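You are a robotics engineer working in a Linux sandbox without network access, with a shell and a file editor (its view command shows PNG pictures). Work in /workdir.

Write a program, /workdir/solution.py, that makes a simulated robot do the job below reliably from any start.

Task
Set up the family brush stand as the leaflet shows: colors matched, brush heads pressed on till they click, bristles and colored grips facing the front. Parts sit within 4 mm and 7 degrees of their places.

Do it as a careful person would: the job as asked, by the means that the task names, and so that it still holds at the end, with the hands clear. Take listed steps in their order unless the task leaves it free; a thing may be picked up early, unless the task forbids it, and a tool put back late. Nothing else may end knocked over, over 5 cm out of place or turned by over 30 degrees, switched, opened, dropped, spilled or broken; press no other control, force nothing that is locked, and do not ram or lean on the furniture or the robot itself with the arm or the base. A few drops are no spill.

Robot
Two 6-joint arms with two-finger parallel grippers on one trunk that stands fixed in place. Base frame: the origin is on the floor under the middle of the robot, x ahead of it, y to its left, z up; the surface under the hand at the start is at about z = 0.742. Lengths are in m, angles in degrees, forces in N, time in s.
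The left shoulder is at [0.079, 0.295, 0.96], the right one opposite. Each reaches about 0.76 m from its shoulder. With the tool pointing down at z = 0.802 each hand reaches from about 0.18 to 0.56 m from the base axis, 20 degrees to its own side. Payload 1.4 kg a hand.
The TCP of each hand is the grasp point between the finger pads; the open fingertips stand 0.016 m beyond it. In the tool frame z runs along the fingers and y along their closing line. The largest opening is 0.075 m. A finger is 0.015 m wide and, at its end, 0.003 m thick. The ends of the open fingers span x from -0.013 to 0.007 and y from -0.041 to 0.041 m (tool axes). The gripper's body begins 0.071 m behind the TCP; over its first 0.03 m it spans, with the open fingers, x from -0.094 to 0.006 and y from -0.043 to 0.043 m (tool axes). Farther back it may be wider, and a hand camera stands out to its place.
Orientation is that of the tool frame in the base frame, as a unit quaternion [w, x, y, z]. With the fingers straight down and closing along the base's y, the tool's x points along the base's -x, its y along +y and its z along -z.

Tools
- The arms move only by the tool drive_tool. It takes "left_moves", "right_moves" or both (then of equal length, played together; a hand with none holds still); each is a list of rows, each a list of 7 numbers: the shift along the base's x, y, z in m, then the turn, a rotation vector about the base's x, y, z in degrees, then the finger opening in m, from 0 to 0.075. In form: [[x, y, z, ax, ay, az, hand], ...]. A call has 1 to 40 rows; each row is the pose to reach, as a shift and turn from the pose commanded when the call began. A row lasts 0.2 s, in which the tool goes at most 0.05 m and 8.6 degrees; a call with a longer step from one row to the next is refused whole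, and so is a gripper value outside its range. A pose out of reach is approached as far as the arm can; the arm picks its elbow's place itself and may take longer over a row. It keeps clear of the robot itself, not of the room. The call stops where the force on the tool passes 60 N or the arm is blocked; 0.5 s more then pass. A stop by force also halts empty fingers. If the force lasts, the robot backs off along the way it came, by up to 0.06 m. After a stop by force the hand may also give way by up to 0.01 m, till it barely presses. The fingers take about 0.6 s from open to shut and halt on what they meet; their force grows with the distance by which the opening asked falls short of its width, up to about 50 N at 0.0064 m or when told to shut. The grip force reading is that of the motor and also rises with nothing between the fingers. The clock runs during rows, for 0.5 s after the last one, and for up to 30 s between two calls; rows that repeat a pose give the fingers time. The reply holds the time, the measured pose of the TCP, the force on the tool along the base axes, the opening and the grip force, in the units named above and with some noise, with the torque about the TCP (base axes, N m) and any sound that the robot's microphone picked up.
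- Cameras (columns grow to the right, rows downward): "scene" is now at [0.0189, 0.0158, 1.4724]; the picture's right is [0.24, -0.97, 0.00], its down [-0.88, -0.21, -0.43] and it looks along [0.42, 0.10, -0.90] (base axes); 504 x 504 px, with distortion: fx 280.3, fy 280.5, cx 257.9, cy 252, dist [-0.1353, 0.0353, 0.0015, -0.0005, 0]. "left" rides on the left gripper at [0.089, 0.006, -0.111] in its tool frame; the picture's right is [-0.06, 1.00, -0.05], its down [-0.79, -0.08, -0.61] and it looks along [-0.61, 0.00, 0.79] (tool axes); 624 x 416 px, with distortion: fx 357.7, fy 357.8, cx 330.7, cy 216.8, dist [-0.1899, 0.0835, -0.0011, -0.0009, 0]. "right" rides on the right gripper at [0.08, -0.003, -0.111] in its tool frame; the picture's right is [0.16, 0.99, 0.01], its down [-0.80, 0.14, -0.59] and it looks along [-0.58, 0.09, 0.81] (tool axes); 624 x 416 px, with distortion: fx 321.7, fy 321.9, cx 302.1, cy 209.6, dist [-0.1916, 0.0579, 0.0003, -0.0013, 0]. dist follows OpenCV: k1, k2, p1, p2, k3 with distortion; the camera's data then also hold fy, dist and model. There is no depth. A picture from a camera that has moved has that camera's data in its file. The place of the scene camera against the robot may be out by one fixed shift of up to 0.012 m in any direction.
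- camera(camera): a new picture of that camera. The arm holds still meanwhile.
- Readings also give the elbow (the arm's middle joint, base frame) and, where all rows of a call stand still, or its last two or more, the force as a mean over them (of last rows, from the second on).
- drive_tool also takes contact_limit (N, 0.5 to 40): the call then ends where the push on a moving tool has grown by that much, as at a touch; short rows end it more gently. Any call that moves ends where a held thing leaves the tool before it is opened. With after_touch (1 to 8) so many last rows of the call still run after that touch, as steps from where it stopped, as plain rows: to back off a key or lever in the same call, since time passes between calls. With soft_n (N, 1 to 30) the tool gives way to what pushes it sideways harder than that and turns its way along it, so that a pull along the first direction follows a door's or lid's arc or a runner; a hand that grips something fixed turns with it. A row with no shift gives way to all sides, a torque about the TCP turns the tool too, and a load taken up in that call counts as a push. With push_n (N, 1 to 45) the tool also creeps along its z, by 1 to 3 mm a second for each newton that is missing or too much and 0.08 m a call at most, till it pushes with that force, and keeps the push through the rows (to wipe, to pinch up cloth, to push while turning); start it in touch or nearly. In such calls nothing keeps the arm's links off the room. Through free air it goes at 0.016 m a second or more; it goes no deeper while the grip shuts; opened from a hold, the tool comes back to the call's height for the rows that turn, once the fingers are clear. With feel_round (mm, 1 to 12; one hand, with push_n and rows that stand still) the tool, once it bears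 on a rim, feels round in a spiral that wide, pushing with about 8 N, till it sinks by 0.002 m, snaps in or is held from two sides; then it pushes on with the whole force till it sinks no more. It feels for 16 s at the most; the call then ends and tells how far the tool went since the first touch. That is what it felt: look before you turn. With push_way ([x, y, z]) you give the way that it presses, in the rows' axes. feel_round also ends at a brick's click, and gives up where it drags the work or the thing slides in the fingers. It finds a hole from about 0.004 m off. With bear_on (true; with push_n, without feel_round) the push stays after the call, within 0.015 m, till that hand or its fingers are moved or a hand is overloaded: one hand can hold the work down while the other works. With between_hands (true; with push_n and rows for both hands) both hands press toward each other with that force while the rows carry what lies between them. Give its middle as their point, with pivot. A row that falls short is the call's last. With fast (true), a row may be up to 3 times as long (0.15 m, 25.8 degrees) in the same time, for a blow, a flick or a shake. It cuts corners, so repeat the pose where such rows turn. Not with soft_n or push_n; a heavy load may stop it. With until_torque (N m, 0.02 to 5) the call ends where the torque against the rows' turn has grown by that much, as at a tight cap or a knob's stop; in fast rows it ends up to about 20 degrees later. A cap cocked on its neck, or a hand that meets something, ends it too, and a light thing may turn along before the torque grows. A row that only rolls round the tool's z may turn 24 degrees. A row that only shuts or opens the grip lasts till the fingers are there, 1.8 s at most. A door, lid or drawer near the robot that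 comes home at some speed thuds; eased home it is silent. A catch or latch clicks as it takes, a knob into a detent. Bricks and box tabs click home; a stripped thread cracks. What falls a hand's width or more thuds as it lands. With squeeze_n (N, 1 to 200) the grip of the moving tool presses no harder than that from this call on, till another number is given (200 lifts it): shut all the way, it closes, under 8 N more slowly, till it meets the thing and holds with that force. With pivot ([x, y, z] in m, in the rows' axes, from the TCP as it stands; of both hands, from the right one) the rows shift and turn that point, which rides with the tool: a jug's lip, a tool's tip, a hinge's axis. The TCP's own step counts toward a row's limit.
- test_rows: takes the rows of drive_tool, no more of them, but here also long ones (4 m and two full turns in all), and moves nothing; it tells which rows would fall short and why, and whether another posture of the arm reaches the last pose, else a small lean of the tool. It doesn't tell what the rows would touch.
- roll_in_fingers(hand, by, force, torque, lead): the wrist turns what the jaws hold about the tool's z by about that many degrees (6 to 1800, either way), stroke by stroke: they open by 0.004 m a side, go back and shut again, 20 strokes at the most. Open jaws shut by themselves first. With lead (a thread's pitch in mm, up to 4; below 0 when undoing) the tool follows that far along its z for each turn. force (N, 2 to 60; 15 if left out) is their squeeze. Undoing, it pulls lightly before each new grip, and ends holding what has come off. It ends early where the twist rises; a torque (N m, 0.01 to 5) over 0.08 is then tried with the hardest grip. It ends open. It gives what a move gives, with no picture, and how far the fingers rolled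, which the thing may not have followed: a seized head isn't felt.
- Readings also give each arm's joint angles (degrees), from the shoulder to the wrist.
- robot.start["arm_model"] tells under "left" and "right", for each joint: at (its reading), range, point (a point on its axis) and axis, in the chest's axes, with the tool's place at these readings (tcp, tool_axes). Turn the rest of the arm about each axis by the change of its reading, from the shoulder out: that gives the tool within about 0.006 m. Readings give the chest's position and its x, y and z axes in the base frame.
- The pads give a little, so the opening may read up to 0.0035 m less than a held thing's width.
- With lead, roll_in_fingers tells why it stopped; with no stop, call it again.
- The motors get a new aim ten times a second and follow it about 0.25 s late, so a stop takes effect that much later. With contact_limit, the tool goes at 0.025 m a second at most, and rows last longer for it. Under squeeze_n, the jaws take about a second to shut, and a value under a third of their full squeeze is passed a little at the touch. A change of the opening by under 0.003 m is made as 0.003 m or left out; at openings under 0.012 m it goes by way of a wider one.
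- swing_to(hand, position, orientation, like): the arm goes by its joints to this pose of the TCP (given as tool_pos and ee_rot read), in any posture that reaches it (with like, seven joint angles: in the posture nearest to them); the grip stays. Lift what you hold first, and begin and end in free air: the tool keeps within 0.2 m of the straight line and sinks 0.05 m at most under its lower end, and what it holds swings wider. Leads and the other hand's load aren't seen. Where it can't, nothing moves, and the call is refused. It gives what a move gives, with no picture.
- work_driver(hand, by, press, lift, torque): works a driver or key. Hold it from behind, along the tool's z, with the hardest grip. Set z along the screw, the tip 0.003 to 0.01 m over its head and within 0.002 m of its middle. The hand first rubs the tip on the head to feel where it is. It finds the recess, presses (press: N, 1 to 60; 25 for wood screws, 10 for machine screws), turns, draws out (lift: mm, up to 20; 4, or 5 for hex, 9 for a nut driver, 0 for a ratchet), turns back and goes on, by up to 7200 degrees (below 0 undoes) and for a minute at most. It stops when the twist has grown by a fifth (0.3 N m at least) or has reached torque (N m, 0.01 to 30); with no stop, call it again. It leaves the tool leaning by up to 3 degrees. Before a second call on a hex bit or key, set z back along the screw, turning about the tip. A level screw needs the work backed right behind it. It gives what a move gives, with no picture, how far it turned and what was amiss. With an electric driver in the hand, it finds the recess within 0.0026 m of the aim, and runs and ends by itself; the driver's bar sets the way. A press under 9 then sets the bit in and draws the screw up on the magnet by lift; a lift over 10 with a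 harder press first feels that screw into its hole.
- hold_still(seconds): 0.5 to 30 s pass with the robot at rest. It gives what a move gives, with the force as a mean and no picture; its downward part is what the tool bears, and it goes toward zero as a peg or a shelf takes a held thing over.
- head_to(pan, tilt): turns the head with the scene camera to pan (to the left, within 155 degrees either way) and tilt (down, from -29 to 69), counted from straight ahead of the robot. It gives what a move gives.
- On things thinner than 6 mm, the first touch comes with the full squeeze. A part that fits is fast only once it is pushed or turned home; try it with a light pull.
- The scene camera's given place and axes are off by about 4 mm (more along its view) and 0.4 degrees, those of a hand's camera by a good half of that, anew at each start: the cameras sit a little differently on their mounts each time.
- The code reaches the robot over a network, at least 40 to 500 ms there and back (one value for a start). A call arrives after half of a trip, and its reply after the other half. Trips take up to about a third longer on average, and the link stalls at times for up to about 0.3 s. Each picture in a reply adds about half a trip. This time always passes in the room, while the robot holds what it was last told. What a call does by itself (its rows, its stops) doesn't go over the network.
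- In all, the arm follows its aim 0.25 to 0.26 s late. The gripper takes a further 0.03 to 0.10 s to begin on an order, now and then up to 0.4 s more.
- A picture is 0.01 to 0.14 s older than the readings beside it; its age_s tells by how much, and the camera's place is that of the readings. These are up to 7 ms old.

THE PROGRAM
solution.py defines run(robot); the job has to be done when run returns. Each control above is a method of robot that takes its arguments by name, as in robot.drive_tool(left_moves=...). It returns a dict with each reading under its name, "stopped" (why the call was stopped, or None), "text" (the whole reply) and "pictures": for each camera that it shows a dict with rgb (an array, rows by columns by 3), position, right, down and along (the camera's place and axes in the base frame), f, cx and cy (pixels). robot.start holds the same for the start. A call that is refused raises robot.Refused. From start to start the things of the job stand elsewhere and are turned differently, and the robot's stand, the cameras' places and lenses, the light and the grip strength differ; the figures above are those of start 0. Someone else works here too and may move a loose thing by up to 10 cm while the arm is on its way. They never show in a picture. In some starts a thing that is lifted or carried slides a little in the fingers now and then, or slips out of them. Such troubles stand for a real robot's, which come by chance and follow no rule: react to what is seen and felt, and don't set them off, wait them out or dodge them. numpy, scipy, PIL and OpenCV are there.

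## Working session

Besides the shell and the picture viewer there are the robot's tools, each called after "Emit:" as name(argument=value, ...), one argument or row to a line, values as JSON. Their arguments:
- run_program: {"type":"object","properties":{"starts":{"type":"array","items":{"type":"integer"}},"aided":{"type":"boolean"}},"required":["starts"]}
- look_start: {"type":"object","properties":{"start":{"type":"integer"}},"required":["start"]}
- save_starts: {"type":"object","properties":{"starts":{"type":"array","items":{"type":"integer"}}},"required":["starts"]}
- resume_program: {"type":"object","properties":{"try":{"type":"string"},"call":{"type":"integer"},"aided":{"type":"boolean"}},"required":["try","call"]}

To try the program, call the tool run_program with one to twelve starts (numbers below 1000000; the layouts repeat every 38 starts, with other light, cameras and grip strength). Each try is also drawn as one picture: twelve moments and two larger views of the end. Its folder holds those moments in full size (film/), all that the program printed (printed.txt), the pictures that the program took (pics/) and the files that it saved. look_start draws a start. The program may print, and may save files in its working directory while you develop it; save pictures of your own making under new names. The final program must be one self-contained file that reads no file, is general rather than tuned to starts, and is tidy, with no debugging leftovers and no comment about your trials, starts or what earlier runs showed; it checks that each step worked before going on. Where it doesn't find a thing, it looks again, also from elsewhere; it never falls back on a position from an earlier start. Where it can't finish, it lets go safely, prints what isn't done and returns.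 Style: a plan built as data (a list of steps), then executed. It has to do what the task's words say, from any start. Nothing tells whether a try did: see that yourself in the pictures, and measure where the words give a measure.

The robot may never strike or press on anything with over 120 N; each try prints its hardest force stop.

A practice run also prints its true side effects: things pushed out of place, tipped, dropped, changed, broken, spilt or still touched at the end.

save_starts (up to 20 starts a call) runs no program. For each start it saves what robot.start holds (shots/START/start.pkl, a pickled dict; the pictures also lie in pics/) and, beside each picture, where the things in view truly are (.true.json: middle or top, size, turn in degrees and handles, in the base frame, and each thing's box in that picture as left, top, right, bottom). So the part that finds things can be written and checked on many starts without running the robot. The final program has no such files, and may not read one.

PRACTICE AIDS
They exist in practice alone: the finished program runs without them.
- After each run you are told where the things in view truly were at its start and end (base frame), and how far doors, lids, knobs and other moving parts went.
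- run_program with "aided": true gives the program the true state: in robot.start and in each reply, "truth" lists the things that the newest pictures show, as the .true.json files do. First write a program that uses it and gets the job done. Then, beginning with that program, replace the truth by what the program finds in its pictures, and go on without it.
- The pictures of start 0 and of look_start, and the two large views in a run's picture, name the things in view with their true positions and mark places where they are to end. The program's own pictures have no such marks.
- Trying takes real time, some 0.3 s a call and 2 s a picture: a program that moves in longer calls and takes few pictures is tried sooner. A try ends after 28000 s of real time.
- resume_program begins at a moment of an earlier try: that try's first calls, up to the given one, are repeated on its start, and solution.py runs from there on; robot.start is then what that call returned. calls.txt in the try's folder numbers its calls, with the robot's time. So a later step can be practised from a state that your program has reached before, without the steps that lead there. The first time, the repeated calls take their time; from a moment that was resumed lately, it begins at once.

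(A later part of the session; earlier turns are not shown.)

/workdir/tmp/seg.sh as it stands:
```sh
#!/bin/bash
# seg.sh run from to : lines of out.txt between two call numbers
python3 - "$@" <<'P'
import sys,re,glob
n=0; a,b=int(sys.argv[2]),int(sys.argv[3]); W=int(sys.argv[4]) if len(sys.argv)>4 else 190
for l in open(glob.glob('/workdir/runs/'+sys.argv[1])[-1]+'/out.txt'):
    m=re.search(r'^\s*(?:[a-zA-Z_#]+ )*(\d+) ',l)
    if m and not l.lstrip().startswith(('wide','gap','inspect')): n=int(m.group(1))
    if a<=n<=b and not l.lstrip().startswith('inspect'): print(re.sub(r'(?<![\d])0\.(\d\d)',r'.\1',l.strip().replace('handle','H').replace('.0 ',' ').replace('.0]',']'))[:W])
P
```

```bash
cd /workdir; cat src/p7_world.py
```

```text
# ---------------------------------------------------------------- the world

RANKS = ('stand', 'tray', 'leaflet', 'cup', 'handle', 'floss', 'ring', 'head', 'saucer')
SCENERY = ('tray', 'leaflet')
DRIFT = [0.04, 0.04, 0, 0, 0, 0.02]
CREEP = [0.06, 0.06, 0.06, 0.08, 0.08, 0.08]
STIRRED = np.array([3, 3, 0.1, 0.1, 0.1, 4])
SLID = np.array([3, 0.15, 3, 0.3, 4, 0.3])
SLIPS = [(8, 0.2, 0), (0, 0.7, 0), (2, 0.7, 11), (2, 0.7, -11), (8, 2, 0)]
ROCKED = np.array([0.5, 0.5, 0.1, 0.3, 0.3, 4])
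MOVED_BY = 130
# How well a thing has to match to count as found, and to be followed from picture to picture.
FIND_MERIT = dict(zip(RANKS, (1.45, 1.15, 1.6, 1.7, 1.5, 1.75, 1.95, 1.65, 1.45)))
FOLLOW_MERIT, HELD_MERIT = 1.15, 0.85


class World:
    """The robot and what it knows of the things on the table."""

    def __init__(self, robot):
        self.robot, self.state = robot, Filter()
        self.arms = {side: Arm(robot, self.state, side) for side in SIDES}
        self.arms['left'].other, self.arms['right'].other = self.arms['right'], self.arms['left']
        self.overview = Camera(self.state, 'scene', robot.start['pictures']['scene'])
        self.table_slot = self.state.add([8], 742)
        self.things, self.fingers = [], Thing(self.state, 'fingers')
        self.fingers.put(np.eye(4), np.zeros(6))

    def add(self, kind, colour=None):
        self.things.append(Thing(self.state, kind, colour))
        return self.things[-1]

    def named(self, *names):
        return [thing for name in names for thing in self.things if name in (thing.name, thing.kind)]

    def located(self):
        return sorted((t for t in self.things if t.located()), key=lambda t: (t.in_hand(), RANKS.index(t.kind)))

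    def table(self):
        return self.state.x[self.table_slot[0]]

    def unknown_height(self, points):
        """How high the things whose places are not known may stand at these points."""
        heights = 0
        for thing in self.things:
            if not thing.located() and thing.kind not in SCENERY:
                near = thing.base is None or norm(points[..., :2] - thing.place()[:2]) < thing.radius + MOVED_BY
                foot = thing.place()[2] - self.table() if thing.seated() else TRAY_FLOOR
                heights = np.maximum(heights, near * (foot + thing.height))
        return heights

    def furnish(self, tray, kind):
        """Gives a tray its collars or pegs, on the side where the things of that kind stand."""
        if np.median([carry(inverse(tray.pose()), thing.place())[1] for thing in self.named(kind)]) < 0:
            tray.base = tray.base @ turn(2, 180)
        tray.set_shape(fittings(kind) + shape('tray', None))

    def rest(self, thing):
        """Tells the filter that the thing stands square on what is under it, if it seems to.

        A head may stand a little higher, on the foot of a peg.
        """
        frame, spread = thing.pose(), 2 if thing.kind == 'head' else 0
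        height = self.table() + spread + (self.support(frame[:3, 3]) if thing.radius < 50 else 0)
        errors = difference(shift(*frame[:2, 3], height) @ turn(2, yaw(frame)), frame)[2:5]
        if thing.radius > 50 or abs(errors[0]) < 2.5 + spread and tilt(frame) < 3:
            rows = thing.rows()[2:5] - self.state.pick(self.table_slot, np.eye(3)[:, :1])
            self.state.tell(rows, errors, [0.1 + spread, 0.1, 0.1] if thing.radius < 50 else [0.05, 0.02, 0.02])

    def shoot(self, camera):
        return self.develop(camera, self.robot.camera(camera=camera.name)['pictures'][camera.name])

    def develop(self, camera, data):
        """Prepares a picture. The first ones of the empty fingers tell how the camera sits on its hand."""
        picture, arm = camera.receive(data), camera.arm
        if arm and not arm.held and arm.gap > 18 and camera.finger_views < 4:
            fingers = self.fingers
            fingers.solids, fingers.holder = finger_edges(arm.gap), arm
            view, rows = camera.view(fingers)
            match = Match(picture, fingers.solids, view, self.state.covariance(rows), [], 1.6)
            if match.good:
                self.absorb(picture, fingers, match)
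                camera.finger_views += 1
        if arm:
            camera.block_fingers(picture)
        return picture

    def screens(self, camera, thing, frame):
        """The solids that may hide the thing from the camera if it is at frame."""
        back, result = inverse(camera.pose()), []
        sight = carry(back @ frame, [0, 0, thing.height / 2])
        for other in self.located():
            view = back @ other.pose()
            middle = carry(view, [0, 0, other.height / 2])
            aside = norm(middle - sight * np.clip(middle @ sight / (sight @ sight), 0, 1))
            if other is not thing and other.kind != 'leaflet' and aside < sum(
                    np.hypot(t.radius, t.height / 2) for t in (thing, other)):
                result += [(solid, view) for solid in other.bodies]
        if thing.kind == 'handle' and not thing.holder and upright(frame):
            result.append((HOLDER, back @ frame))
        return result

    def match(self, picture, thing):
        view, rows = picture.camera.view(thing)
        solids = thing.solids if thing.doubt() < 12 else thing.bodies
        screens = self.screens(picture.camera, thing, thing.pose())
        least = HELD_MERIT if thing.in_hand() else FIND_MERIT[thing.kind] - 0.3
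        return Match(picture, solids, view, self.state.covariance(rows), screens, (min(least, FOLLOW_MERIT), least))

    def match_widely(self, picture, thing, match, anchored):
        """Tries whether the thing, or the hand with the camera, has moved more than expected."""
        state, arm, before = self.state, picture.camera.arm, self.state.P.copy()
        scale = [1, 1, 0, 0, 0, 0.3] if thing.radius > 50 else [1, 1, 1, 1, 1, 4 if thing.kind == 'head' else 1]
        thing.loosen(ROCKED if thing.seated() else STIRRED * scale)
        if arm and not anchored:
            state.loosen(arm.slack, 3 * SLACK)
        return self.rematch(picture, thing, match, 0.25, before)

    def match_slid(self, picture, thing, match):
        """Tries whether the thing has slid or swung in the fingers."""
        size = np.clip(thing.height / 60, 0.2, 1)
        for drop, scale, swing in SLIPS[:1 if match.quality > 0.85 else None]:
            before, base, plain = self.state.P.copy(), thing.base, match
            thing.let_slide(scale * SLID * [size, 1, size, 1, 1, 1], size * drop, swing)
            match = self.rematch(picture, thing, match, 0.33 if scale > 0.2 else 0.22, before)
            if match is plain:
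                thing.base = base
        return match

    def rematch(self, picture, thing, match, gain, before):
        """Keeps the loosened filter only if it gives a match that is better by gain."""
        wider = self.match(picture, thing)
        needed = max(match.merit + (gain if match.surprise < 30 else -0.05), FOLLOW_MERIT)
        if wider.good and wider.count > max(0.5 * match.count, 25) and wider.merit > needed:
            return wider
        self.state.P = before
        return match

    def absorb(self, picture, thing, match):
        """Tells the filter of a match. A tray's outline is vague, and a head's says little about its turn."""
        state, start = self.state, match.start
        trust = np.eye(6) * (0.15 if thing.kind == 'tray' and picture.camera.arm else 1)
        if thing.kind == 'head':
            axis = np.r_[0, 0, 0, 12 * start[:3, 2]]
            trust = np.linalg.inv(np.eye(6) + match.information @ np.outer(axis, axis))
        x, P = state.x.copy(), state.P
        for _ in range(2):
            view, rows = picture.camera.view(thing)
            curved = difference(view, start) - rows @ (state.x - x)
            state.x, state.P = x, P
            state.update(rows, trust @ match.information, trust @ (match.pull - match.information @ curved))

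    def take_in(self, picture, thing, match):
        """Absorbs a match and reads the marks that tell which way the thing faces."""
        self.absorb(picture, thing, match)
        reader = {'handle': self.read_grip, 'head': self.read_tufts, 'floss': self.read_label}.get(thing.kind)
        if reader:
            reader(picture, thing, match)

    def study(self, picture):
        """Fits everything that the picture should show. Returns the match for each such thing."""
        matches, anchored = {}, False
        for thing in self.located():
            middle = carry(inverse(picture.camera.pose()), thing.middle())
            if thing.kind == 'leaflet' or middle[2] < 0.3 * norm(middle) or picture.camera.arm and norm(middle) > 520:
                continue
            thing.loosen(CREEP if thing.in_hand() else DRIFT)
            match = self.match(picture, thing)
            if match.count < 14:
                continue
            if thing.in_hand():
                match = self.match_slid(picture, thing, match)
            elif (match.quality < 0.7 or not match.good) and match.share > 0.3:
                match = self.match_widely(picture, thing, match, anchored)
            if match.good:
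                self.take_in(picture, thing, match)
                anchored |= thing.kind != 'tray' and match.count > 100
            clear = match.good or match.quality < 0.5 or not thing.seated()
            if clear and picture.camera.arm and match.share > 0.5 and match.count > 30:
                thing.seen, thing.missed = thing.seen + match.good, 0 if match.good else thing.missed + 1
            matches[thing] = match
        return matches

    def coat(self, picture, handle, view, colour, heights):
        """How much of the colour the handle shows at each angle, and how much of it is in sight there."""
        points = on_round(ROUND[:, None], 14.1, np.array(heights))
        eye = inverse(view)[:3, 3]
        pixels = picture.project(carry(view, points))
        shown = picture.shows(pixels) & ((unit((eye - points)[..., :2]) * unit(points[..., :2])).sum(-1) > 0.35)
        for solid, frame in self.screens(picture.camera, handle, picture.camera.pose() @ view):
            back = inverse(frame)
            shown[shown] = ~solid.hides(carry(back @ view, points[shown]), back[:3, 3])
        return (sample(picture.tinted(colour), pixels) * shown).mean(1), shown.mean(1)

    def colour_of(self, picture, thing, view):
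        """The colour of the ring or handle that is seen there, if it is clear."""
        if thing.kind == 'ring':
            pixels = picture.project(carry(view, on_round(ROUND[::8], 7.3, thing.height)))
            amounts = [sample(picture.paint(colour), pixels).sum() for colour in COLOURS]
        else:
            amounts = [max(self.coat(picture, thing, view, colour, heights)[0].sum()
                           for heights in ([BAND - 2], [BAND], [BAND + 2], GRIP_HEIGHTS)) for colour in COLOURS]
        first, second = np.sort(amounts)[:0:-1]
        return COLOURS[np.argmax(amounts)] if first > 3 + 2 * second else None

    def read_grip(self, picture, handle, match):
        """Turns the handle's frame to where its coloured grip is, or must be since it is nowhere else."""
        paint, shown = self.coat(picture, handle, match.view, handle.colour, GRIP_HEIGHTS)
        handle.votes += paint - 0.4 * shown - 0.3 * shown * handle.votes
        fits = (np.abs(wrap(ROUND[:, None] - ROUND)) < GRIP_ANGLE) @ handle.votes
        likely = ROUND[fits > fits.max() - 0.6]
        if handle.doubt() > 7 or fits[np.abs(wrap(ROUND)) < 10].max() < fits.max() - 3:
            likely = wrap(likely - ROUND[fits.argmax()])
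            steps = fits.argmax() + round(likely.mean() / ROUND[1])
            handle.votes = np.roll(handle.votes, -steps)
            handle.face(steps * ROUND[1], 5 + likely.std())
        elif paint.sum() > 8 and norm(match.view[:3, 3]) < 330:
            handle.readings += 1

    def read_bristles(self, picture, head):
        """Tries all the ways that a head may face, and keeps the one that fits best."""
        view, rows = picture.camera.view(head)
        covariance = self.state.covariance(rows) + both(view) @ np.diag(np.square([1, 1, 1, 0, 0, 15])) @ both(view).T
        screens = self.screens(picture.camera, head, head.pose())
        match = max((Match(picture, head.solids, view @ turn(2, angle), covariance, screens, FOLLOW_MERIT)
                     for angle in range(0, 360, 30)), key=lambda match: (match.good, match.merit))
        if match.good:
            head.face(yaw(inverse(view) @ match.view), 6)
            head.loosen([0.5, 0.5, 0.5, 0, 0, 0])
            head.readings, match = 0, self.match(picture, head)
        if match.good:
            self.take_in(picture, head, match)

    def read_tufts(self, picture, head, match):
        """Measures a head's turn by the stripes that its tufts make when they are seen from above."""
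        view, angle = picture.camera.view(head)[0], 0
        eye = inverse(view)[:3, 3] - BRUSH[:3, 3]
        if norm(eye) > 230 or eye[2] < 0.55 * norm(eye) or match.share < 0.6:
            return
        slopes = [cv2.Scharr(picture.smooth, -1, *order) for order in ((1, 0), (0, 1))]
        side = on_round(*grid(ROUND, [5.6], np.linspace(4.6, 8.6, 9)))
        for _ in range(2):
            frame = view @ turn(2, angle) @ BRUSH
            points = carry(frame, side[(unit(inverse(frame)[:3, 3] - side) * unit(side * [1, 1, 0])).sum(1) > 0.45])
            pixels, angles = picture.project(points), angle + np.arange(-25, 25, 0.25)
            gradients = np.stack([sample(slope, pixels) for slope in slopes], -1)
            ways = unit(picture.project(points + (view @ turn(2, angles))[:, None, :3, 1]) - pixels)
            misfits = (np.einsum('anj,ncj->anc', ways, gradients) ** 2).sum((1, 2))
            angle = angles[misfits.argmin()]
        if picture.shows(pixels).all() and misfits.min() < 0.045 * (gradients ** 2).sum() and abs(angle) < 25:
            if head.readings and abs(angle) < 5:
                self.state.tell(head.turn_row(), [angle], [1.2])
                head.readings += 1
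            else:
                head.face(angle, 1.5)
                head.readings = 1

    def read_label(self, picture, floss, match):
        """Turns the frame of a floss box that may have tumbled, so that the lettering is at its top."""
        facing = unit(inverse(match.view)[:3, 3])[0]
        if not floss.holder and abs(facing) > 0.4 and match.share > 0.95:
            word = np.c_[(*grid([9 * np.sign(facing)], np.arange(-14, 15), np.arange(30, 36)),)]
            turns = shift(z=floss.height / 2) @ turn(0, [0, 90, 180, 270]) @ shift(z=-floss.height / 2)
            paleness = -sample(picture.hsv[1].copy(), picture.project(carry(match.view @ turns, word))).mean(1)
            if paleness.max() > paleness[0] + 0.03:
                floss.base = floss.base @ turns[paleness.argmax()]
                floss.loosen([2, 2, 2, 1, 1, 1])

    def support(self, places):
        """How high over the table the surface is at a place, or at each of many."""
        heights = np.zeros(np.shape(places)[:-1])
        for thing in self.located():
            if thing.kind in ('stand', 'tray'):
                over = thing.bodies[-1].distance(carry(inverse(thing.pose()), places) * [1, 1, 0] + 3 * UP) < 0
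                heights = np.maximum(heights, over * (DECK if thing.kind == 'stand' else TRAY_FLOOR))
        return heights

    def guesses(self, picture, thing, centre, radius, fallen):
        """The poses of the upright or fallen thing near centre that fit the picture best, and how coarse they are."""
        eye, centre = picture.camera.pose(), np.r_[centre[:2], self.table()]
        pixel, size = norm(centre - eye[:3, 3]) / picture.focal[0], thing.radius + fallen * thing.height / 12
        blur = 1 if size < 6 * pixel else 2 if size < 20 * pixel else 4
        step, tile = 1.3 * blur * pixel, 0.2 * pixel * picture.focal[0]
        if fallen:
            posture, size, period = lying(thing), max(thing.radius, thing.height / 2), 360
        else:
            posture, period = np.eye(4), 0 if thing.kind in ('handle', 'head') else SYMMETRY.get(thing.kind, 0)
        angles = np.linspace(-90, period - 90, int(period * RAD * size / step / 1.5) + 1, endpoint=False)
        if thing.kind == 'leaflet':
            angles = np.arange(-130, -49, 5)
        cells = np.arange(-tile / 2, tile / 2, step)
        moves = np.c_[(*grid(cells, cells, [0]),)]
        tiles, found = np.arange(-(radius // tile) - 1, radius // tile + 2) * tile, []
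        for place in centre + np.c_[(*grid(tiles, tiles, [0]),)]:
            spot = carry(inverse(eye) @ pose(place) @ posture, thing.height / 2 * UP)
            if (norm(place - centre) > radius + tile / 2 or spot[2] < 60 or picture.camera.arm and norm(spot) > 500
                    or (np.abs(picture.project(spot) - picture.size / 2) > picture.size / 2 + 20).any()):
                continue
            levels = self.support(place + moves) * (thing.radius < 50)
            for angle in angles:
                frame = pose(place) @ turn(2, angle) @ posture
                view, shifts = inverse(eye) @ frame, moves + np.outer(levels, UP)
                outline = Outline(picture, thing.bodies, view, cropped=False)
                scores = outline.scores(view, np.c_[shifts @ eye[:3, :3], 0 * shifts], blur, 60)
                for _ in range(2):
                    best = shifts[scores.argmax()]
                    found.append((scores.max(), pose(best) @ frame))
                    scores[norm(shifts - best) < 15] = -1
        found = [frame for _, frame in sorted(found, key=lambda item: -item[0])[:150] if self.has_room(thing, frame)]
        rise, lean = (10, 7) if fallen else (0.5, 0.2) if thing.base is None or thing.radius > 50 else (2, 3)
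        return found[:6], [step, step, rise, lean, lean, 0.5 * period / len(angles)]

    def has_room(self, thing, frame):
        for other in self.located():
            spot = carry(inverse(other.pose()), frame[:3, 3])
            if other.kind == 'leaflet' and spot[1] > 0 and abs(spot[0]) < 330:
                return False
            alike = other.kind == thing.kind or not {thing.kind, other.kind} & {'stand', *SCENERY}
            if other is not thing and alike and abs(spot[2]) < 20 and norm(spot) < 8 + 0.55 * (thing.radius + other.radius):
                return False
        return True

    def belongs_to_stand(self, eye, thing, match):
        """Whether the match is in line with one of the stand's sockets, which resemble some of the parts."""
        beyond = carry(eye, 3 * carry(match.view, match.outline.rows[:, :3]))
        for stand in self.located():
            if stand.kind == 'stand' and thing.kind not in SCENERY:
                back = inverse(stand.pose())
                hidden = [solid.hides(carry(back, beyond), carry(back, eye[:3, 3])) for solid in stand.bodies]
                return np.any(hidden, 0).mean() > 0.5 and match.quality < 0.8
        return False

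    def candidates(self, picture, thing, centre, radius, fallen):
        """Matches the thing at each of the best guesses."""
        frames, sigmas = self.guesses(picture, thing, centre, radius, fallen)
        eye = picture.camera.pose()
        for frame in frames:
            screens, view = self.screens(picture.camera, thing, frame), inverse(eye) @ frame
            axis = np.r_[0, 0, 0, view[:3, 2]] * (30 if thing.kind == 'head' else 0)
            covariance = both(eye).T @ np.diag(np.square(sigmas)) @ both(eye) + np.outer(axis, axis)
            for angle in range(0, 360, 90 if thing.kind == 'head' else 360):
                yield Match(picture, thing.bodies, view @ turn(2, angle), covariance, screens, FIND_MERIT[thing.kind])

    def find(self, picture, thing, centre, radius):
        """Looks for a thing whose place is not known. A part that has got lost may also have fallen over."""
        eye, matches = picture.camera.pose(), list(self.candidates(picture, thing, centre, radius, False))
        if thing.base is not None and thing.height > 0.6 * thing.radius and thing.kind not in SCENERY:
            matches += self.candidates(picture, thing, centre, radius, True)
        for match in sorted(matches, key=lambda match: -match.merit - 0.15 * upright(eye @ match.view)):
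            if (match.good and match.share > 0.55 and self.has_room(thing, eye @ match.view)
                    and not self.belongs_to_stand(eye, thing, match)
                    and (not thing.colour or self.colour_of(picture, thing, match.view) == thing.colour)):
                thing.put(eye @ match.view, [25, 25, 12, 10, 10, 10])
                thing.seen = int(bool(picture.camera.arm))
                self.rest(thing)
                self.take_in(picture, thing, match)
                return match
        return None
```

```bash
cd /workdir; cat tmp/zoom.py; cat tmp/replay.py; cat src/p3_parts.py; cat tmp/hg.py
```

```text
from replay import *
import os; os.path.exists("/workdir/tmp/a.png") and os.remove("/workdir/tmp/a.png")
# zoom.py run:n:name[:z[:half]] ... -> tmp/a.png: raw and overlay crops round a thing
ims=[]; cols=int(sys.argv[1]); S=int(sys.argv[2])
for a in sys.argv[3:]:
    r,n,name,*m=a.split(':'); d=glob.glob('/workdir/runs/'+r+'*')[-1]; w,p=restore(f'{d}/s{int(n):03d}.pkl'); ms=w.study(p)
    o=np.array([float(x) for x in m[0].split(',')]) if m else None; best=None
    for t in w.located():
        if t.name.replace(' ','')==name:
            c=carry(p.camera.view(t)[0],o if o is not None else [0,0,t.height/2]); u=p.project(c)
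            if best is None or norm(u-p.size/2)<best[0]: best=(norm(u-p.size/2),u,c,t)
    _,u,c,t=best; half=(float(m[1]) if len(m)>1 else 1.2*max(t.radius,t.height/2))*p.focal[0]/c[2]; k=S/2/half
    M=np.array([[-k,0,S/2+k*u[0]],[0,-k,S/2+k*u[1]]]); raw=cv2.warpAffine(p.rgb[...,::-1].astype(np.uint8),M,(S,S),flags=cv2.INTER_CUBIC); im=raw.copy()
    for x,mm in ms.items():
        if hasattr(mm,'outline'):
            for v in mm.outline.lay(mm.view)[0]: cv2.circle(im,tuple(int(z) for z in (M@np.r_[v,1])*8),8,(255,0,255) if mm.good else (0,0,255),-1,cv2.LINE_AA,3)
    cv2.putText(raw,f'{r[-7:]}:{n}',(3,14),0,.45,(0,255,255),1); ims.append(np.vstack([raw,im]))
while len(ims)%cols: ims.append(0*ims[0])
cv2.imwrite('/workdir/tmp/a.png',np.vstack([np.hstack(ims[r:r+cols]) for r in range(0,len(ims),cols)]))
exec(open('/workdir/tmp/lib.py').read())
class Fake:
    def __init__(s,L): s.start=L[0][2]
def replay(f,init=True):
    L=pickle.load(open(f,'rb')); w=World(Fake(L)); T={}
    for _,_,o in L:
        for t in o.get('truth',[]):
            if 'size' in t: T.setdefault((t['name'],)+(tuple(np.round(np.array(t['centre'][:2])*100)) if t['name']=='brush head' else ()),t)
    w.truth=list(T.values())
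    if init: from_truth(w,w.truth)
    for n,(name,kw,o) in enumerate(L):
        if name=='drive_tool':
            a=w.arms['left' if 'left_moves' in kw else 'right']; q=a.q; a.listen(o)
            if norm(a.q-q)>2: a.command=a.q+DRAG*np.sign(a.q-q)
        if name=='camera':
            c=kw['camera']; cam=w.overview if c=='scene' else w.arms[c].camera
            yield n,w,w.develop(cam,o['pictures'][c])
START=pickle.load(open('/workdir/shots/0/start.pkl','rb'))
def restore(f):
    d,data,side,truth=pickle.load(open(f,'rb')); w=World(Fake([(0,0,START)])); w.truth=truth
    load_into(w,d)
    return w,w.develop(w.arms[side].camera if side in w.arms else w.overview,data)
if __name__=='__main__':
    for f in sys.argv[1:]:
        for n,w,p in replay(f'/workdir/runs/{f}/calls.pkl'):
            ms=w.study(p); overlay(w,p,ms,f'/workdir/runs/{f}/r{n:03d}')
            if len(sys.argv)==2: print(n,p.camera.name,f'F{p.fm.quality:.2f},{p.fm.surprise:.0f}' if hasattr(p,'fm') else '',brief(ms))
        for t in w.things: print(t.name,difference(t.pose(),true_pose(t.true)),end='; ')
        print([w.state.x[a.camera.slots] for a in w.arms.values()])

# ---------------------------------------------------------------- the parts

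COLOURS = ('pink', 'blue', 'green')
DECK = 24
SOCKETS = dict(zip(COLOURS, (-112, -60, -8)))
SLOT, CIRCLE = 40, 104
TRAY_FLOOR, TRAY_RIM = 4, 3.5
HANDLE_SIDE = [(14.1, 0), (14.1, 103), (13.3, 120), (12.6, 128), (9.5, 138)]
SHOULDER, COLLAR, SHAFT_TIP = 138, 146, 168
GRIP_ANGLE, GRIP_HEIGHTS, BAND = 61, [38, 48, 58, 68, 78, 88, 112], 22.5
ROUND = np.arange(0, 360, 4)
SYMMETRY = {'stand': 360, 'leaflet': 360, 'tray': 180, 'floss': 180, 'head': 360, 'handle': 360}
SAUCER_FLOOR = 3.7
HOLDER = Solid([(13, -2), (17.6, -2), (17.6, 13), (13, 13)])
BRUSH = shift(z=67) @ turn(0, 90)


def shape(kind, colour):
    """The solids of a thing. Its origin is the middle of its foot, and its front faces -y."""
    if kind == 'stand':
        return [Solid([(14.7, 0), (18.3, 0), (18.3, 18), (16.7, 18), (14.7, 15)], c, at=shift(x, 0, DECK),
                      creases=(0, 1), hidden=(3, 4)) for c, x in SOCKETS.items()] + [
            rod((0.2, 0), (0.2, 11.8), colour='grey', core=(12.3, 25.3), at=shift(SLOT, 0, DECK)),
            Solid([(28.6, 0), (32.1, 0), (32.1, 4.7), (30, 4.7), (28.6, 3.2)], at=shift(CIRCLE, 0, DECK)),
            rod((0.1, 0), (4.6, 1.9), (6.5, 6.4), (6.5, 19), (5, 22.5), (1.5, DECK), colour='white',
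                core=(138.5, 38.5))]
    if kind == 'tray':
        return [Solid([(0, 0), (8.3, 0), (11, 8.8), (10, 10), (8.3, 10), (6, TRAY_FLOOR), (0, TRAY_FLOOR)], 'teal',
                      core=(89, 99))]
    if kind == 'leaflet':
        return [rod((0.5, -3), (0.5, 0), colour='white', core=(209.5, 148), at=turn(0, 63) @ shift(y=148.5))]
    if kind == 'handle':
        arc = np.linspace(-GRIP_ANGLE, GRIP_ANGLE, 15)
        return [rod(*HANDLE_SIDE, colour='white+' + colour, creases=(5,)),
                rod((4.4, SHOULDER), (4.4, COLLAR), hidden=(1,)),
                rod((1.8, COLLAR), (1.8, 165.5), (0.75, SHAFT_TIP), hidden=(1,)),
                Border(on_round(arc, 13, 123.9), UP, colour, on_round(arc, 1, 0)),
                Border(on_round(arc, 14.1, 29.7), -UP, colour, on_round(arc, 1, 0)),
                Border(on_round(ROUND, 14.1, BAND + 2.5), UP, colour, on_round(ROUND, 1, 0)),
                Border(on_round(ROUND, 14.1, BAND - 2.8), -UP, colour, on_round(ROUND, 1, 0))] + [
            Border(on_round(side * GRIP_ANGLE, [14.1, 14.1, 13.2], [32, 103, 122]),
                   on_round(side * (GRIP_ANGLE + 90), 1, 0), colour, on_round(side * GRIP_ANGLE, 1, 0))
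            for side in (-1, 1)]
    if kind == 'head':
        return [rod((7, 0), (7, 24), (3.65, 36), (3, 67), colour='white'),
                rod((5, -2.7), (6.5, -0.7), (6.5, 3.2), colour='white', at=BRUSH),
                rod((6, 3.2), (6, 10), at=BRUSH, hidden=(1,))]
    if kind == 'ring':
        return [Solid([(4.8, 0), (9, 0), (9, 8.2), (5.6, 8.2)], colour, creases=(2, 3), hidden=(0,))]
    if kind == 'saucer':
        return [Solid([(0, 0), (27.7, 0), (27.9, 14), (26.35, 14), (24, 3), (0, 3)], 'grey', creases=(2, 3))]
    if kind == 'cup':
        return [Solid([(0, 0), (22.3, 0), (27.6, 79.6), (25.4, 79.6), (20, 3), (0, 3)], 'yellow')]
    return [rod((0.3, 0), (2.7, 2.4), (2.7, 43.6), (0.3, 46), colour='orange', core=(6.3, 19.3))]


def lying(thing):
    """The pose of a part that has fallen over, against the point under its middle."""
    height, lean = {'floss': (9, 90), 'cup': (25, 86), 'head': (7, 90)}.get(thing.kind, (thing.radius, 90))
    return shift(z=height) @ turn(1, lean) @ shift(z=-thing.height / 2)


def fittings(kind):
    """The collars or pegs on the tray that brings the handles or heads."""
    places = [shift(x, 65, TRAY_FLOOR) for x in (-60, 0, 60)]
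    if kind == 'handle':
        return [Solid([(14.8, 0), (17.6, 0), (17.6, 12), (14.8, 12)], at=at) for at in places]
    return [rod(*side, at=at) for at in places for side in (((6, 0), (6, 4)), ((1.8, 4), (1.8, 20)))]


# One finger in the tool frame, for a shut gripper: rows of z, back x and thickness. Its front is flat.
FINGER = np.array([(15, -4.2, 2.8), (-11.6, -28.3, 7.6), (-49, -62, 22), (-69, -70, 23)])
FINGER_FRONT, PADS = 6.9, 8 * UP


def finger_edges(gap):
    """The edges of both fingers that the hand's camera sees against the background."""
    outer = [(FINGER_FRONT, 2.83, 15), (FINGER_FRONT, 7.62, -11.6), (7.6, 17.4, -37.6)]
    inner = [(-4.2, -0.3, 15), (-28.3, 0.6, -11.6)]
    tip = [(FINGER_FRONT, 0.5, 15), (FINGER_FRONT, 2.2, 15)]
    return [Border((np.array(points) + [0, gap / 2, 0]) * [1, side, 1], np.multiply(outward, [1, side, 1]), 'dark')
            for points, outward in ((outer, (0, 1, 0)), (inner, (0, -1, 0)), (tip, UP)) for side in (1, -1)]
# head grasps: azimuth of bristles against the hand's plane, true turn during approach / closing, tilt, estimate error
from replay import *
import re,os
for d in sorted(sum([glob.glob('/workdir/runs/'+a) for a in sys.argv[1:]],[])):
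    lines=open(d+'/out.txt').read().splitlines()
    for i,l in enumerate(lines):
        m=re.match(r' grasp (\d+) head (\w+) pitch (\d+) z (\d+)',l)
        if not m: continue
        ns=[]; gap=None
        for k in lines[i+1:i+14]:
            if k.startswith('   gap'): gap=k.split()[1]; break
            mm=re.match(r'    (\d+) [lr] ',k)
            if mm: ns.append(int(mm.group(1)))
        if not gap or not os.path.exists(f'{d}/s{ns[0]:03d}.pkl'): continue
        out=[]
        for n in ns:
            D,data,side,truth=pickle.load(open(f'{d}/s{n:03d}.pkl','rb')); tool=D['arms'][side][0]['read']
            c=[t for t in truth if t['name']=='brush head' and 'size' in t]
            if n==ns[0]: D2=pickle.load(open(f'{d}/s{ns[-1]:03d}.pkl','rb'))[0]; P=D2['arms'][side][0]['read'][:2,3]
            t=min(c,key=lambda t:norm(np.array(t['centre'][:2])*1000-P)); out.append((t['yaw'],t['tilt']))
        w,p=restore(f'{d}/s{ns[-1]:03d}.pkl'); w.study(p); h=w.arms[side].held; az=heading(w.arms[side].pose()[:3,1])
        print(d[14:].replace('start',''),m.group(1),'p',m.group(3),'z',m.group(4),f'a0 {wrap(out[0][0]-az):.0f} appr {wrap(out[-2][0]-out[0][0]):.0f} close {wrap(out[-1][0]-out[-2][0]):.0f} tilt {out[-1][1]} gap {gap} err {wrap(yaw(h.pose())-out[-1][0]):.0f}')
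```

```bash
cd /workdir/tmp; python3 hg.py '031*' '033*' 2>&1 | tail -70; python3 zoom.py 7 200 033_start37:669:head:0,0,60:22 033_start37:673:head:0,0,60:22 033_start37:692:head:0,0,60:22 033_start37:805:head:0,0,60:22 033_start37:809:head:0,0,60:22 033_start37:811:head:0,0,60:22 033_start37:816:head:0,0,60:22 && echo ok
```

```text
031_1 577 p 50 z 21 a0 -135 appr 0 close 1 tilt 1 gap 14.0 err -3
031_1 617 p 50 z 21 a0 -98 appr 0 close 3 tilt 3 gap 13.7 err -2
031_1 661 p 20 z 21 a0 -143 appr 0 close -2 tilt 1 gap 13.2 err 3
031_1 699 p 35 z 21 a0 -125 appr 0 close 0 tilt 4 gap 13.7 err -1
031_13 564 p 25 z 29 a0 128 appr 0 close -1 tilt 3 gap 13.3 err 1
031_13 599 p 45 z 21 a0 150 appr 0 close 1 tilt 1 gap 13.1 err 0
031_13 639 p 20 z 21 a0 121 appr 0 close 0 tilt 2 gap 13.3 err -1
031_13 673 p 45 z 21 a0 150 appr 0 close 0 tilt 1 gap 13.1 err 1
031_13 714 p 50 z 21 a0 119 appr 0 close 0 tilt 3 gap 13.6 err 1
Traceback (most recent call last):
  File "/workdir/tmp/hg.py", line 20, in <module>
    t=min(c,key=lambda t:norm(np.array(t['centre'][:2])*1000-P)); out.append((t['yaw'],t['tilt']))
ValueError: min() iterable argument is empty
ok
```

View /workdir/tmp/a.png

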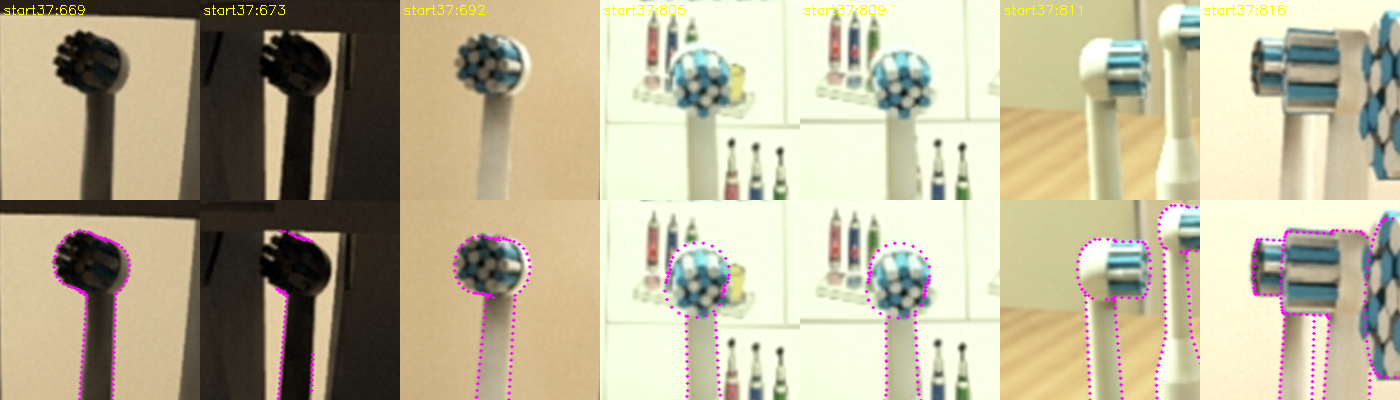

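```bash
cd /workdir/tmp; sed -i 's/t=min(c,key=lambda t:norm(np.array(t\[.centre.\]\[:2\])\*1000-P));/t=min(c,key=lambda t:norm(np.array(t["centre"][:2])*1000-P),default={"yaw":np.nan,"tilt":np.nan});/' hg.py; python3 hg.py '031*' '033*' 2>&1 | tail -n +10
```

```text
031_26 757 p 30 z 21 a0 nan appr nan close nan tilt nan gap 13.2 err nan
031_26 810 p 30 z 21 a0 nan appr nan close nan tilt nan gap 13.4 err nan
031_26 854 p 35 z 21 a0 nan appr nan close nan tilt nan gap 13.7 err nan
031_26 907 p 35 z 21 a0 nan appr nan close nan tilt nan gap 13.4 err nan
031_26 946 p 25 z 21 a0 nan appr nan close nan tilt nan gap 13.4 err nan
031_26 986 p 20 z 21 a0 nan appr nan close nan tilt nan gap 13.4 err nan
031_26 1030 p 20 z 21 a0 nan appr nan close nan tilt nan gap 13.4 err nan
031_26 1071 p 40 z 21 a0 nan appr nan close nan tilt nan gap 13.6 err nan
031_37 570 p 40 z 21 a0 -178 appr 0 close 0 tilt 1 gap 13.3 err -1
031_37 600 p 50 z 21 a0 142 appr 0 close 2 tilt 3 gap 13.6 err -2
031_37 636 p 15 z 21 a0 134 appr 0 close 0 tilt 1 gap 13.6 err 2
031_37 669 p 45 z 21 a0 144 appr 0 close 8 tilt 1 gap 13.0 err -25
031_37 724 p 40 z 21 a0 -179 appr 0 close 0 tilt 2 gap 13.3 err -2
031_4 598 p 45 z 29 a0 180 appr 0 close 0 tilt 0 gap 13.2 err 0
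031_4 625 p 25 z 29 a0 98 appr 0 close 1 tilt 3 gap 13.3 err -2
031_4 661 p 50 z 21 a0 96 appr 0 close -1 tilt 3 gap 13.9 err 2
031_4 696 p 50 z 21 a0 89 appr 0 close 0 tilt 2 gap 13.9 err 1
031_4 754 p 15 z 21 a0 98 appr 0 close -1 tilt 2 gap 13.4 err 1
031_4 791 p 45 z 21 a0 96 appr 0 close 0 tilt 2 gap 13.6 err 1
031_4 852 p 25 z 21 a0 127 appr 0 close 0 tilt 2 gap 13.4 err 1
031_4 885 p 35 z 21 a0 97 appr 0 close 0 tilt 1 gap 13.4 err 0
031_6 359 p 30 z 21 a0 -84 appr 0 close 0 tilt 0 gap 13.3 err 1
031_6 409 p 40 z 21 a0 -113 appr 0 close 1 tilt 3 gap 13.3 err -0
031_6 457 p 45 z 21 a0 -106 appr 0 close 1 tilt 2 gap 13.6 err -1
033_12 429 p 15 z 21 a0 128 appr 0 close 0 tilt 2 gap 13.5 err -0
033_12 459 p 50 z 21 a0 113 appr 0 close -3 tilt 3 gap 13.2 err 3
033_12 505 p 10 z 21 a0 44 appr 0 close 0 tilt 1 gap 13.5 err 1
033_12 538 p 45 z 21 a0 105 appr 0 close -1 tilt 3 gap 13.5 err 1
033_12 580 p 50 z 21 a0 53 appr 0 close 0 tilt 3 gap 14.0 err 0
033_14 425 p 40 z 21 a0 -113 appr 0 close 0 tilt 3 gap 13.4 err -1
033_14 457 p 5 z 21 a0 -58 appr 0 close -2 tilt 2 gap 13.2 err 1
033_14 501 p 105 z 4 a0 -152 appr 0 close 3 tilt 91 gap 13.0 err -121
033_14 552 p 55 z 28 a0 28 appr 0 close 9 tilt 91 gap 13.2 err -129
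033_14 594 p 35 z 21 a0 -83 appr 0 close -1 tilt 1 gap 13.4 err 1
033_14 631 p 45 z 21 a0 -180 appr 0 close 0 tilt 0 gap 13.2 err -1
033_26 459 p 30 z 21 a0 -149 appr 0 close -3 tilt 2 gap 13.0 err 2
033_26 495 p 35 z 21 a0 -143 appr 0 close -4 tilt 2 gap 13.2 err 5
033_26 534 p 35 z 21 a0 -142 appr 0 close -3 tilt 1 gap 13.3 err 3
033_32 488 p 45 z 21 a0 -155 appr 0 close -1 tilt 1 gap 13.0 err -2
033_32 524 p 10 z 21 a0 98 appr 0 close -1 tilt 1 gap 13.3 err 1
033_32 549 p 50 z 21 a0 -180 appr 0 close 0 tilt 0 gap 13.3 err -0
033_32 585 p 50 z 21 a0 136 appr 0 close 1 tilt 3 gap 14.0 err -2
033_37 631 p 25 z 21 a0 -165 appr 0 close 0 tilt 0 gap 12.8 err -0
033_37 662 p 50 z 21 a0 152 appr 0 close 7 tilt 2 gap 12.8 err -10
033_37 697 p 25 z 21 a0 -127 appr 0 close 1 tilt 3 gap 13.6 err -1
033_37 723 p 45 z 21 a0 164 appr 0 close 0 tilt 0 gap 13.0 err 0
033_37 758 p 40 z 21 a0 137 appr 0 close 1 tilt 2 gap 13.9 err -2
```

```bash
cd /workdir; cat src/p1_geometry.py; cat tmp/ed.py
```

```text
"""Sets up the family brush stand as the leaflet shows.

Lengths are in mm and angles in degrees; poses are 4 x 4 matrices in the robot's base frame.
A Kalman filter fits the outlines of the parts to the pictures. It keeps track of the parts
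and calibrates the arms and cameras on the way. The job itself is the list PLAN at the end.
"""
from contextlib import suppress

import cv2
import numpy as np

RAD = np.pi / 180
UP = np.array([0.0, 0.0, 1.0])
RANDOM = np.random.default_rng(0)


class Trouble(Exception):
    """A step did not go as intended."""


# ---------------------------------------------------------------- poses

def norm(v):
    return np.linalg.norm(v, axis=-1)


def unit(v):
    return v / np.maximum(norm(v), 1e-12)[..., None]


def wrap(angle, period=360):
    return (angle + period / 2) % period - period / 2


def heading(v):
    return np.arctan2(v[..., 1], v[..., 0]) / RAD


def skew(v):
    return np.array([[0, -v[2], v[1]], [v[2], 0, -v[0]], [-v[1], v[0], 0]])


def rotation(vector):
    return cv2.Rodrigues(np.asarray(vector, float) * RAD)[0]


def rotation_vector(matrix):
    return cv2.Rodrigues(np.ascontiguousarray(matrix[:3, :3]))[0].ravel() / RAD


def pose(place=(0, 0, 0), axes=np.eye(3)):
    result = np.eye(4)
    result[:3, :3], result[:3, 3] = axes, place
    return result


def shift(x=0.0, y=0.0, z=0.0):
    x, y, z = np.broadcast_arrays(x, y, z)
    result = np.tile(np.eye(4), x.shape + (1, 1))
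    result[..., 0, 3], result[..., 1, 3], result[..., 2, 3] = x, y, z
    return result


def turn(axis, angle):
    """The turn about axis 0, 1 or 2, for one angle or an array of them."""
    angle = np.asarray(angle, float) * RAD
    i, j = (axis + 1) % 3, (axis + 2) % 3
    result = np.tile(np.eye(4), angle.shape + (1, 1))
    result[..., i, i] = result[..., j, j] = np.cos(angle)
    result[..., j, i], result[..., i, j] = np.sin(angle), -np.sin(angle)
    return result


def inverse(frame):
    return np.linalg.inv(frame)


def carry(frame, points):
    return np.asarray(points) @ np.swapaxes(frame[..., :3, :3], -1, -2) + (
        frame[:3, 3] if frame.ndim == 2 else frame[..., None, :3, 3])


def nudge(frame, twist):
    """Shifts a frame by twist[:3] and turns it about its own origin by twist[3:]."""
    return pose(frame[:3, 3] + twist[:3], rotation(twist[3:]) @ frame[:3, :3])


def difference(goal, frame):
    """The twist that nudges frame to goal."""
    return np.r_[goal[:3, 3] - frame[:3, 3], rotation_vector(goal[:3, :3] @ frame[:3, :3].T)]


def lever(arm):
    """Maps the twist of a point to that of another point of the same body."""
    result = np.eye(6)
    result[:3, 3:] = -skew(arm) * RAD
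    return result


def both(axes):
    return np.kron(np.eye(2), axes[:3, :3])


def tilt(frame):
    return np.arccos(np.clip(frame[2, 2], -1, 1)) / RAD


def upright(frame):
    return tilt(frame) < 30


def yaw(frame):
    return np.arctan2(frame[1, 0] - frame[0, 1], frame[0, 0] + frame[1, 1]) / RAD


def from_quaternion(q):
    w, v = q[0] / norm(q), np.array(q[1:]) / norm(q)
    return np.eye(3) + 2 * w * skew(v) + 2 * skew(v) @ skew(v)


def to_quaternion(frame):
    v = rotation_vector(frame)
    return [float(x) for x in (np.cos(norm(v) * RAD / 2), *np.sin(norm(v) * RAD / 2) * unit(v))]


def grid(*axes):
    return [a.ravel() for a in np.meshgrid(*[np.asarray(a, float) for a in axes], indexing='ij')]


# ---------------------------------------------------------------- kinematics

SIDES = {'left': 1, 'right': -1}
LOWEST = np.array([-148, -88, 28, -88, 2, -118.0])
HIGHEST = np.array([173, 118, 175, 88, 178, 118.0])
FINGERS_DOWN = turn(1, 180)
WRIST_TO_TCP = shift(44, 0, 166.3)
JOINT_AXES = (2, 1, 1, 1, 0, 2)
LINK_MASSES = np.array([0, 1.4, 1.0, 0.45, 0.4, 0.75])


def shoulder(side):
    return np.array([60, 300.0 * SIDES[side], 960])


def links(side, q):
    """The frames of the six joints and of the tool, for one set of joint angles or many."""
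    s, q = SIDES[side], np.moveaxis(np.asarray(q, float), -1, 0)
    frames = [pose(shoulder(side)) @ turn(2, -s * q[0])]
    for step in (shift(20) @ turn(1, q[1]), shift(z=264) @ turn(1, q[2] - 90),
                 shift(245, 0, 60) @ turn(1, q[3] - 90), shift(z=-74) @ turn(0, s * (q[4] - 90)),
                 turn(2, s * q[5]), FINGERS_DOWN @ WRIST_TO_TCP):
        frames.append(frames[-1] @ step)
    return frames


def joint_twists(side, frames, point):
    """How a point moves and turns for each degree of each joint (6 x 6)."""
    s = SIDES[side]
    axes = np.array([f[:3, k] * sign for f, k, sign in zip(frames, JOINT_AXES, (-s, 1, 1, 1, s, s))])
    origins = np.array([f[:3, 3] for f in frames[:6]])
    return np.c_[np.cross(axes, point - origins) * RAD, axes].T


def gravity_torques(side, frames):
    s, torques = SIDES[side], []
    middles = [(a[..., :3, 3] + b[..., :3, 3]) / 2 for a, b in zip(frames, frames[1:])]
    for k, (frame, axis, sign) in enumerate(zip(frames, JOINT_AXES, (-s, 1, 1, 1, s, s))):
        moment = sum(mass * (middle - frame[..., :3, 3]) for mass, middle in zip(LINK_MASSES[k:], middles[k:]))
        torques.append(-9.81e-3 * sign * np.cross(frame[..., :3, axis], moment)[..., 2])
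    return np.stack(torques, -1)


def joint_angles(side, tool):
    """Inverse kinematics, for one pose or many. Out of reach, the elbow comes out as straight."""
    s, wrist = SIDES[side], tool @ inverse(WRIST_TO_TCP)
    way = wrist[..., :3, 3] - shoulder(side)
    azimuth = heading(way)
    m = turn(2, -azimuth) @ wrist @ FINGERS_DOWN
    pitch = np.arctan2(m[..., 0, 2], m[..., 2, 2])
    out = norm(way[..., :2]) + 74 * np.sin(pitch) - 20
    up = way[..., 2] + 74 * np.cos(pitch)
    upper, fore = 264, np.hypot(245, 60)
    bend = np.arccos(np.clip((out ** 2 + up ** 2 - upper ** 2 - fore ** 2) / (2 * upper * fore), -1, 1))
    q1 = (np.arctan2(out, up) - np.arctan2(fore * np.sin(bend), upper + fore * np.cos(bend))) / RAD
    q2 = (bend + np.arctan2(60, 245)) / RAD
    return np.stack([-s * azimuth, q1, q2, pitch / RAD + 180 - q1 - q2,
                     90 + s * np.arcsin(np.clip(-m[..., 1, 2], -1, 1)) / RAD,
                     s * np.arctan2(m[..., 1, 0], m[..., 1, 1]) / RAD], -1)


def joint_margin(q):
    return np.minimum(q - LOWEST, HIGHEST - q).min(-1)


def divide(side, start, end, distance, angle):
    """Even steps of the joints from start to end, in none of which the tool moves or turns farther than that."""
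    tools = links(side, np.linspace(start, end, 9))[-1]
    twists = np.array([difference(after, before) for before, after in zip(tools, tools[1:])])
    count = int(8 * max(norm(twists[:, :3]).max() / distance, norm(twists[:, 3:]).max() / angle)) + 1
    return list(np.linspace(start, end, count + 1)[1:])


def aim(azimuth, pitch):
    """The tool's axes with its fingers closing level, leaning forward by pitch."""
    return turn(2, azimuth) @ turn(1, -np.asarray(pitch)) @ FINGERS_DOWN

import glob
def F(k): return glob.glob(f'/workdir/src/p{k}_*.py')[0] if not str(k).endswith('.py') else '/workdir/'+k
def sub(k,a,b):
    f=F(k); s=open(f).read(); assert s.count(a)==1,(f,a,s.count(a)); open(f,'w').write(s.replace(a,b))
def between(k,a,b,new):
    f=F(k); s=open(f).read(); assert s.count(a)==1,(f,a,s.count(a)); i=s.index(a); j=s.index(b,i+1) if b else len(s); open(f,'w').write(s[:i]+new+s[j:])
```

```bash
cd /workdir; tmp/seg.sh '033_*14' 452 600 200
```

```text
452 l greenH(59,.83,1.39,0) head(157,.73,.86,1) [-11 0.2 4.9 -1.7] [-7.7 0 4 -1.4] est[-1.8 -0.4 2.2 -0.5 -1.3 -0.2] true[0.4 -0.6 1 1] tilt 1,0
DONE 452 907s head est[-0.1 -0.1 0.1 -0 -0 -0.3] true[0.4 -0.6 1 1] tilt 1,0
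455 r head!(136,.93,1.29,43) [-8.4 3.3 3.9 -0.8]
wide floss 1.31,2->1.70 [0.4 -0.1 -1.4 -0 1.8 -1.7]
457 r head(135,.90,1.29,11) [-8.5 2.3 3.6 -0.3]
grasp 457 head right pitch 5 z 21 q [8 44.5 91.8 42.6 96.2 96.1] doubt 0.9
460 r head(122,.85,1.40,1) [-8.5 2.2 3.7 -0.9]
462 r head(158,.82,1.07,1) [-8.6 2.2 3.8 -0.7]
464 r head(185,.76,.74,0) [-8.6 2.2 3.8 -0.7]
470 r head(103,.43,.63,2) [-9.3 1.5 3.3 1.3]
gap 13.2 in hand [0.8 -0.3 -0.7 0.8 0.5 -1.1]
wide head 1.29,1->1.67 [-0.7 -2.8 21.3 14.7 1.8 -1.5]
472 r head(112,.61,1.06,16) [-8.2 -19.5 -17.1 1.3]
stand_on 472 head [380 -35 745.9]
474 r head(115,.48,.69,1) [15.5 -5.1 -9.9 1.3]
476 r head(113,.52,.72,2) [15.7 -6.9 -9.7 1.7]
480 r head(115,.50,.74,1) [15.2 -7.1 -9.6 2.7]
482 r head(113,.50,.74,1) [15 -6.8 -9.7 2.8]
486 r head!(126,.05,.00,1) [45.6 -12 33.1 83]
wide floss 2.20,4->2.47 [0.7 0.2 -0.5 -0.1 2.1 -1.6]
489 r head!(124,.04,.00,0) [45 -11.9 34.2 82.9]
491 r head!(98,.08,.01,0) [44.9 -11.8 34.2 82.9]
493 r head!(120,.20,.32,28) [44.9 -11.8 34.2 82.9]
495 r  [44.9 -11.8 34.2 82.9]
found 495 head 2.49 [362.1 -23.5 751.2] [-8.9 -2.2 3.2 -112.2]
497 r head(85,.76,1.46,1) [-9.4 -2.9 4.5 -112.6]
499 r head(92,.80,1.48,2) [-9.6 -3.2 4.7 -113.8]
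501 r head(127,.89,1.49,2) [-9.7 -3.3 4.6 -113.8]
grasp 501 head left pitch 105 z 4 q [37.6 61.5 66.1 53.9 70.5 33.4] doubt 5.1
504 l head(106,.91,1.48,20) [-9.5 -3.4 4.5 -116.3]
506 l head(118,.97,1.43,2) [-9.5 -3.4 4.5 -117.4]
508 l head(134,.93,1.41,1) [-9.6 -3.5 4.5 -117.4]
515 l head(99,.97,1.41,1) [-9.9 -3.4 4.9 -120.5]
gap 13 in hand [-0.2 0.1 -1.5 0.1 2 -0.4]
517 l head(99,1.00,1.51,0) [-9.6 -3.7 4.9 -122.4]
stand_on 517 head [290 63.2 752.8]
519 l head(100,.93,1.58,2) [-13.8 -0.3 4.6 99.4]
521 l head(97,.99,1.48,1) [-13.8 -0 3.5 97.5]
523 l head(99,1.00,1.50,1) [-14.8 0.9 4.4 99.2]
525 l head(98,1.00,1.49,1) [-14.1 0.7 3.4 100.4]
529 l head(104,.98,1.61,3) [-13.7 4.1 4.6 -124.8]
532 l head(153,.90,1.11,21) [-13.4 2.8 5.7 -123.7]
grasp 532 head left pitch 50 z 21 q [18.8 36 144.4 -17 50.3 109.2] doubt 4.8
wide head .66,3->2.25 [-2.9 -0.5 1 -0.1 4.6 0.1]
535 l head(175,.75,1.50,2) [-10.4 2.2 5.5 -123.4]
537 l head(183,.75,1.18,3) [-10.7 2 5.5 -123.4]
539 l head(213,.72,.85,5) [-10.9 1.9 5.5 -122.5]
TROUBLE 545 the fingers do not get to the head ['work_on', 'advance', 'grasp', 'grasp', 'reach', 'reach']
549 l head(161,.81,1.54,4) [-10.7 1.8 5.4 -123]
552 l head(153,.90,1.12,21) [-10.9 1.8 4.5 -122.7]
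grasp 552 head left pitch 55 z 28 q [19.1 33.5 142.1 -8.5 54.7 107.7] doubt 3.6
555 l head(177,.82,1.43,5) [-10.8 1.7 4.5 -122.1]
557 l head(203,.82,1.20,3) [-10.9 1.7 4.6 -121.8]
559 l head(215,.78,.88,3) [-10.8 1.7 4.5 -121.6]
567 l head(109,.83,.85,1) [-11.3 0.6 4.9 -129.1]
gap 13.2 in hand [-2.1 -0.2 -0.2 0.7 -0.6 -0.6]
569 l head(98,.92,1.03,1) [-10.7 1 5.2 -117]
stand_on 569 head [440 -140 749.5]
572 l head(113,.84,.79,2) [-8.8 -1.2 3.1 -4]
574 l head(110,.87,.64,0) [-9.1 -0.7 3.6 -3.1]
583 l head(113,.84,.58,1) [-9.6 -0.8 3.5 -2.9]
585 l head(113,.87,.61,1) [-9.3 -1.6 3.2 -2.7]
589 l head(175,.67,.85,2) [-9.1 -1.5 3.6 -2.4]
592 r head(135,.91,1.38,1) [-9.3 -1.3 3.7 0.4]
594 r head(138,.90,1.35,2) [-9.3 -1.5 3.8 0.2]
grasp 594 head left pitch 35 z 21 q [51.3 59.2 68.1 15.4 98.6 9.9] doubt 0.9
597 l head(164,.82,1.21,0) [-9.3 -1.4 3.7 0.2]
599 l head(194,.81,.92,2) [-9.3 -1.3 3.5 0.2]
```

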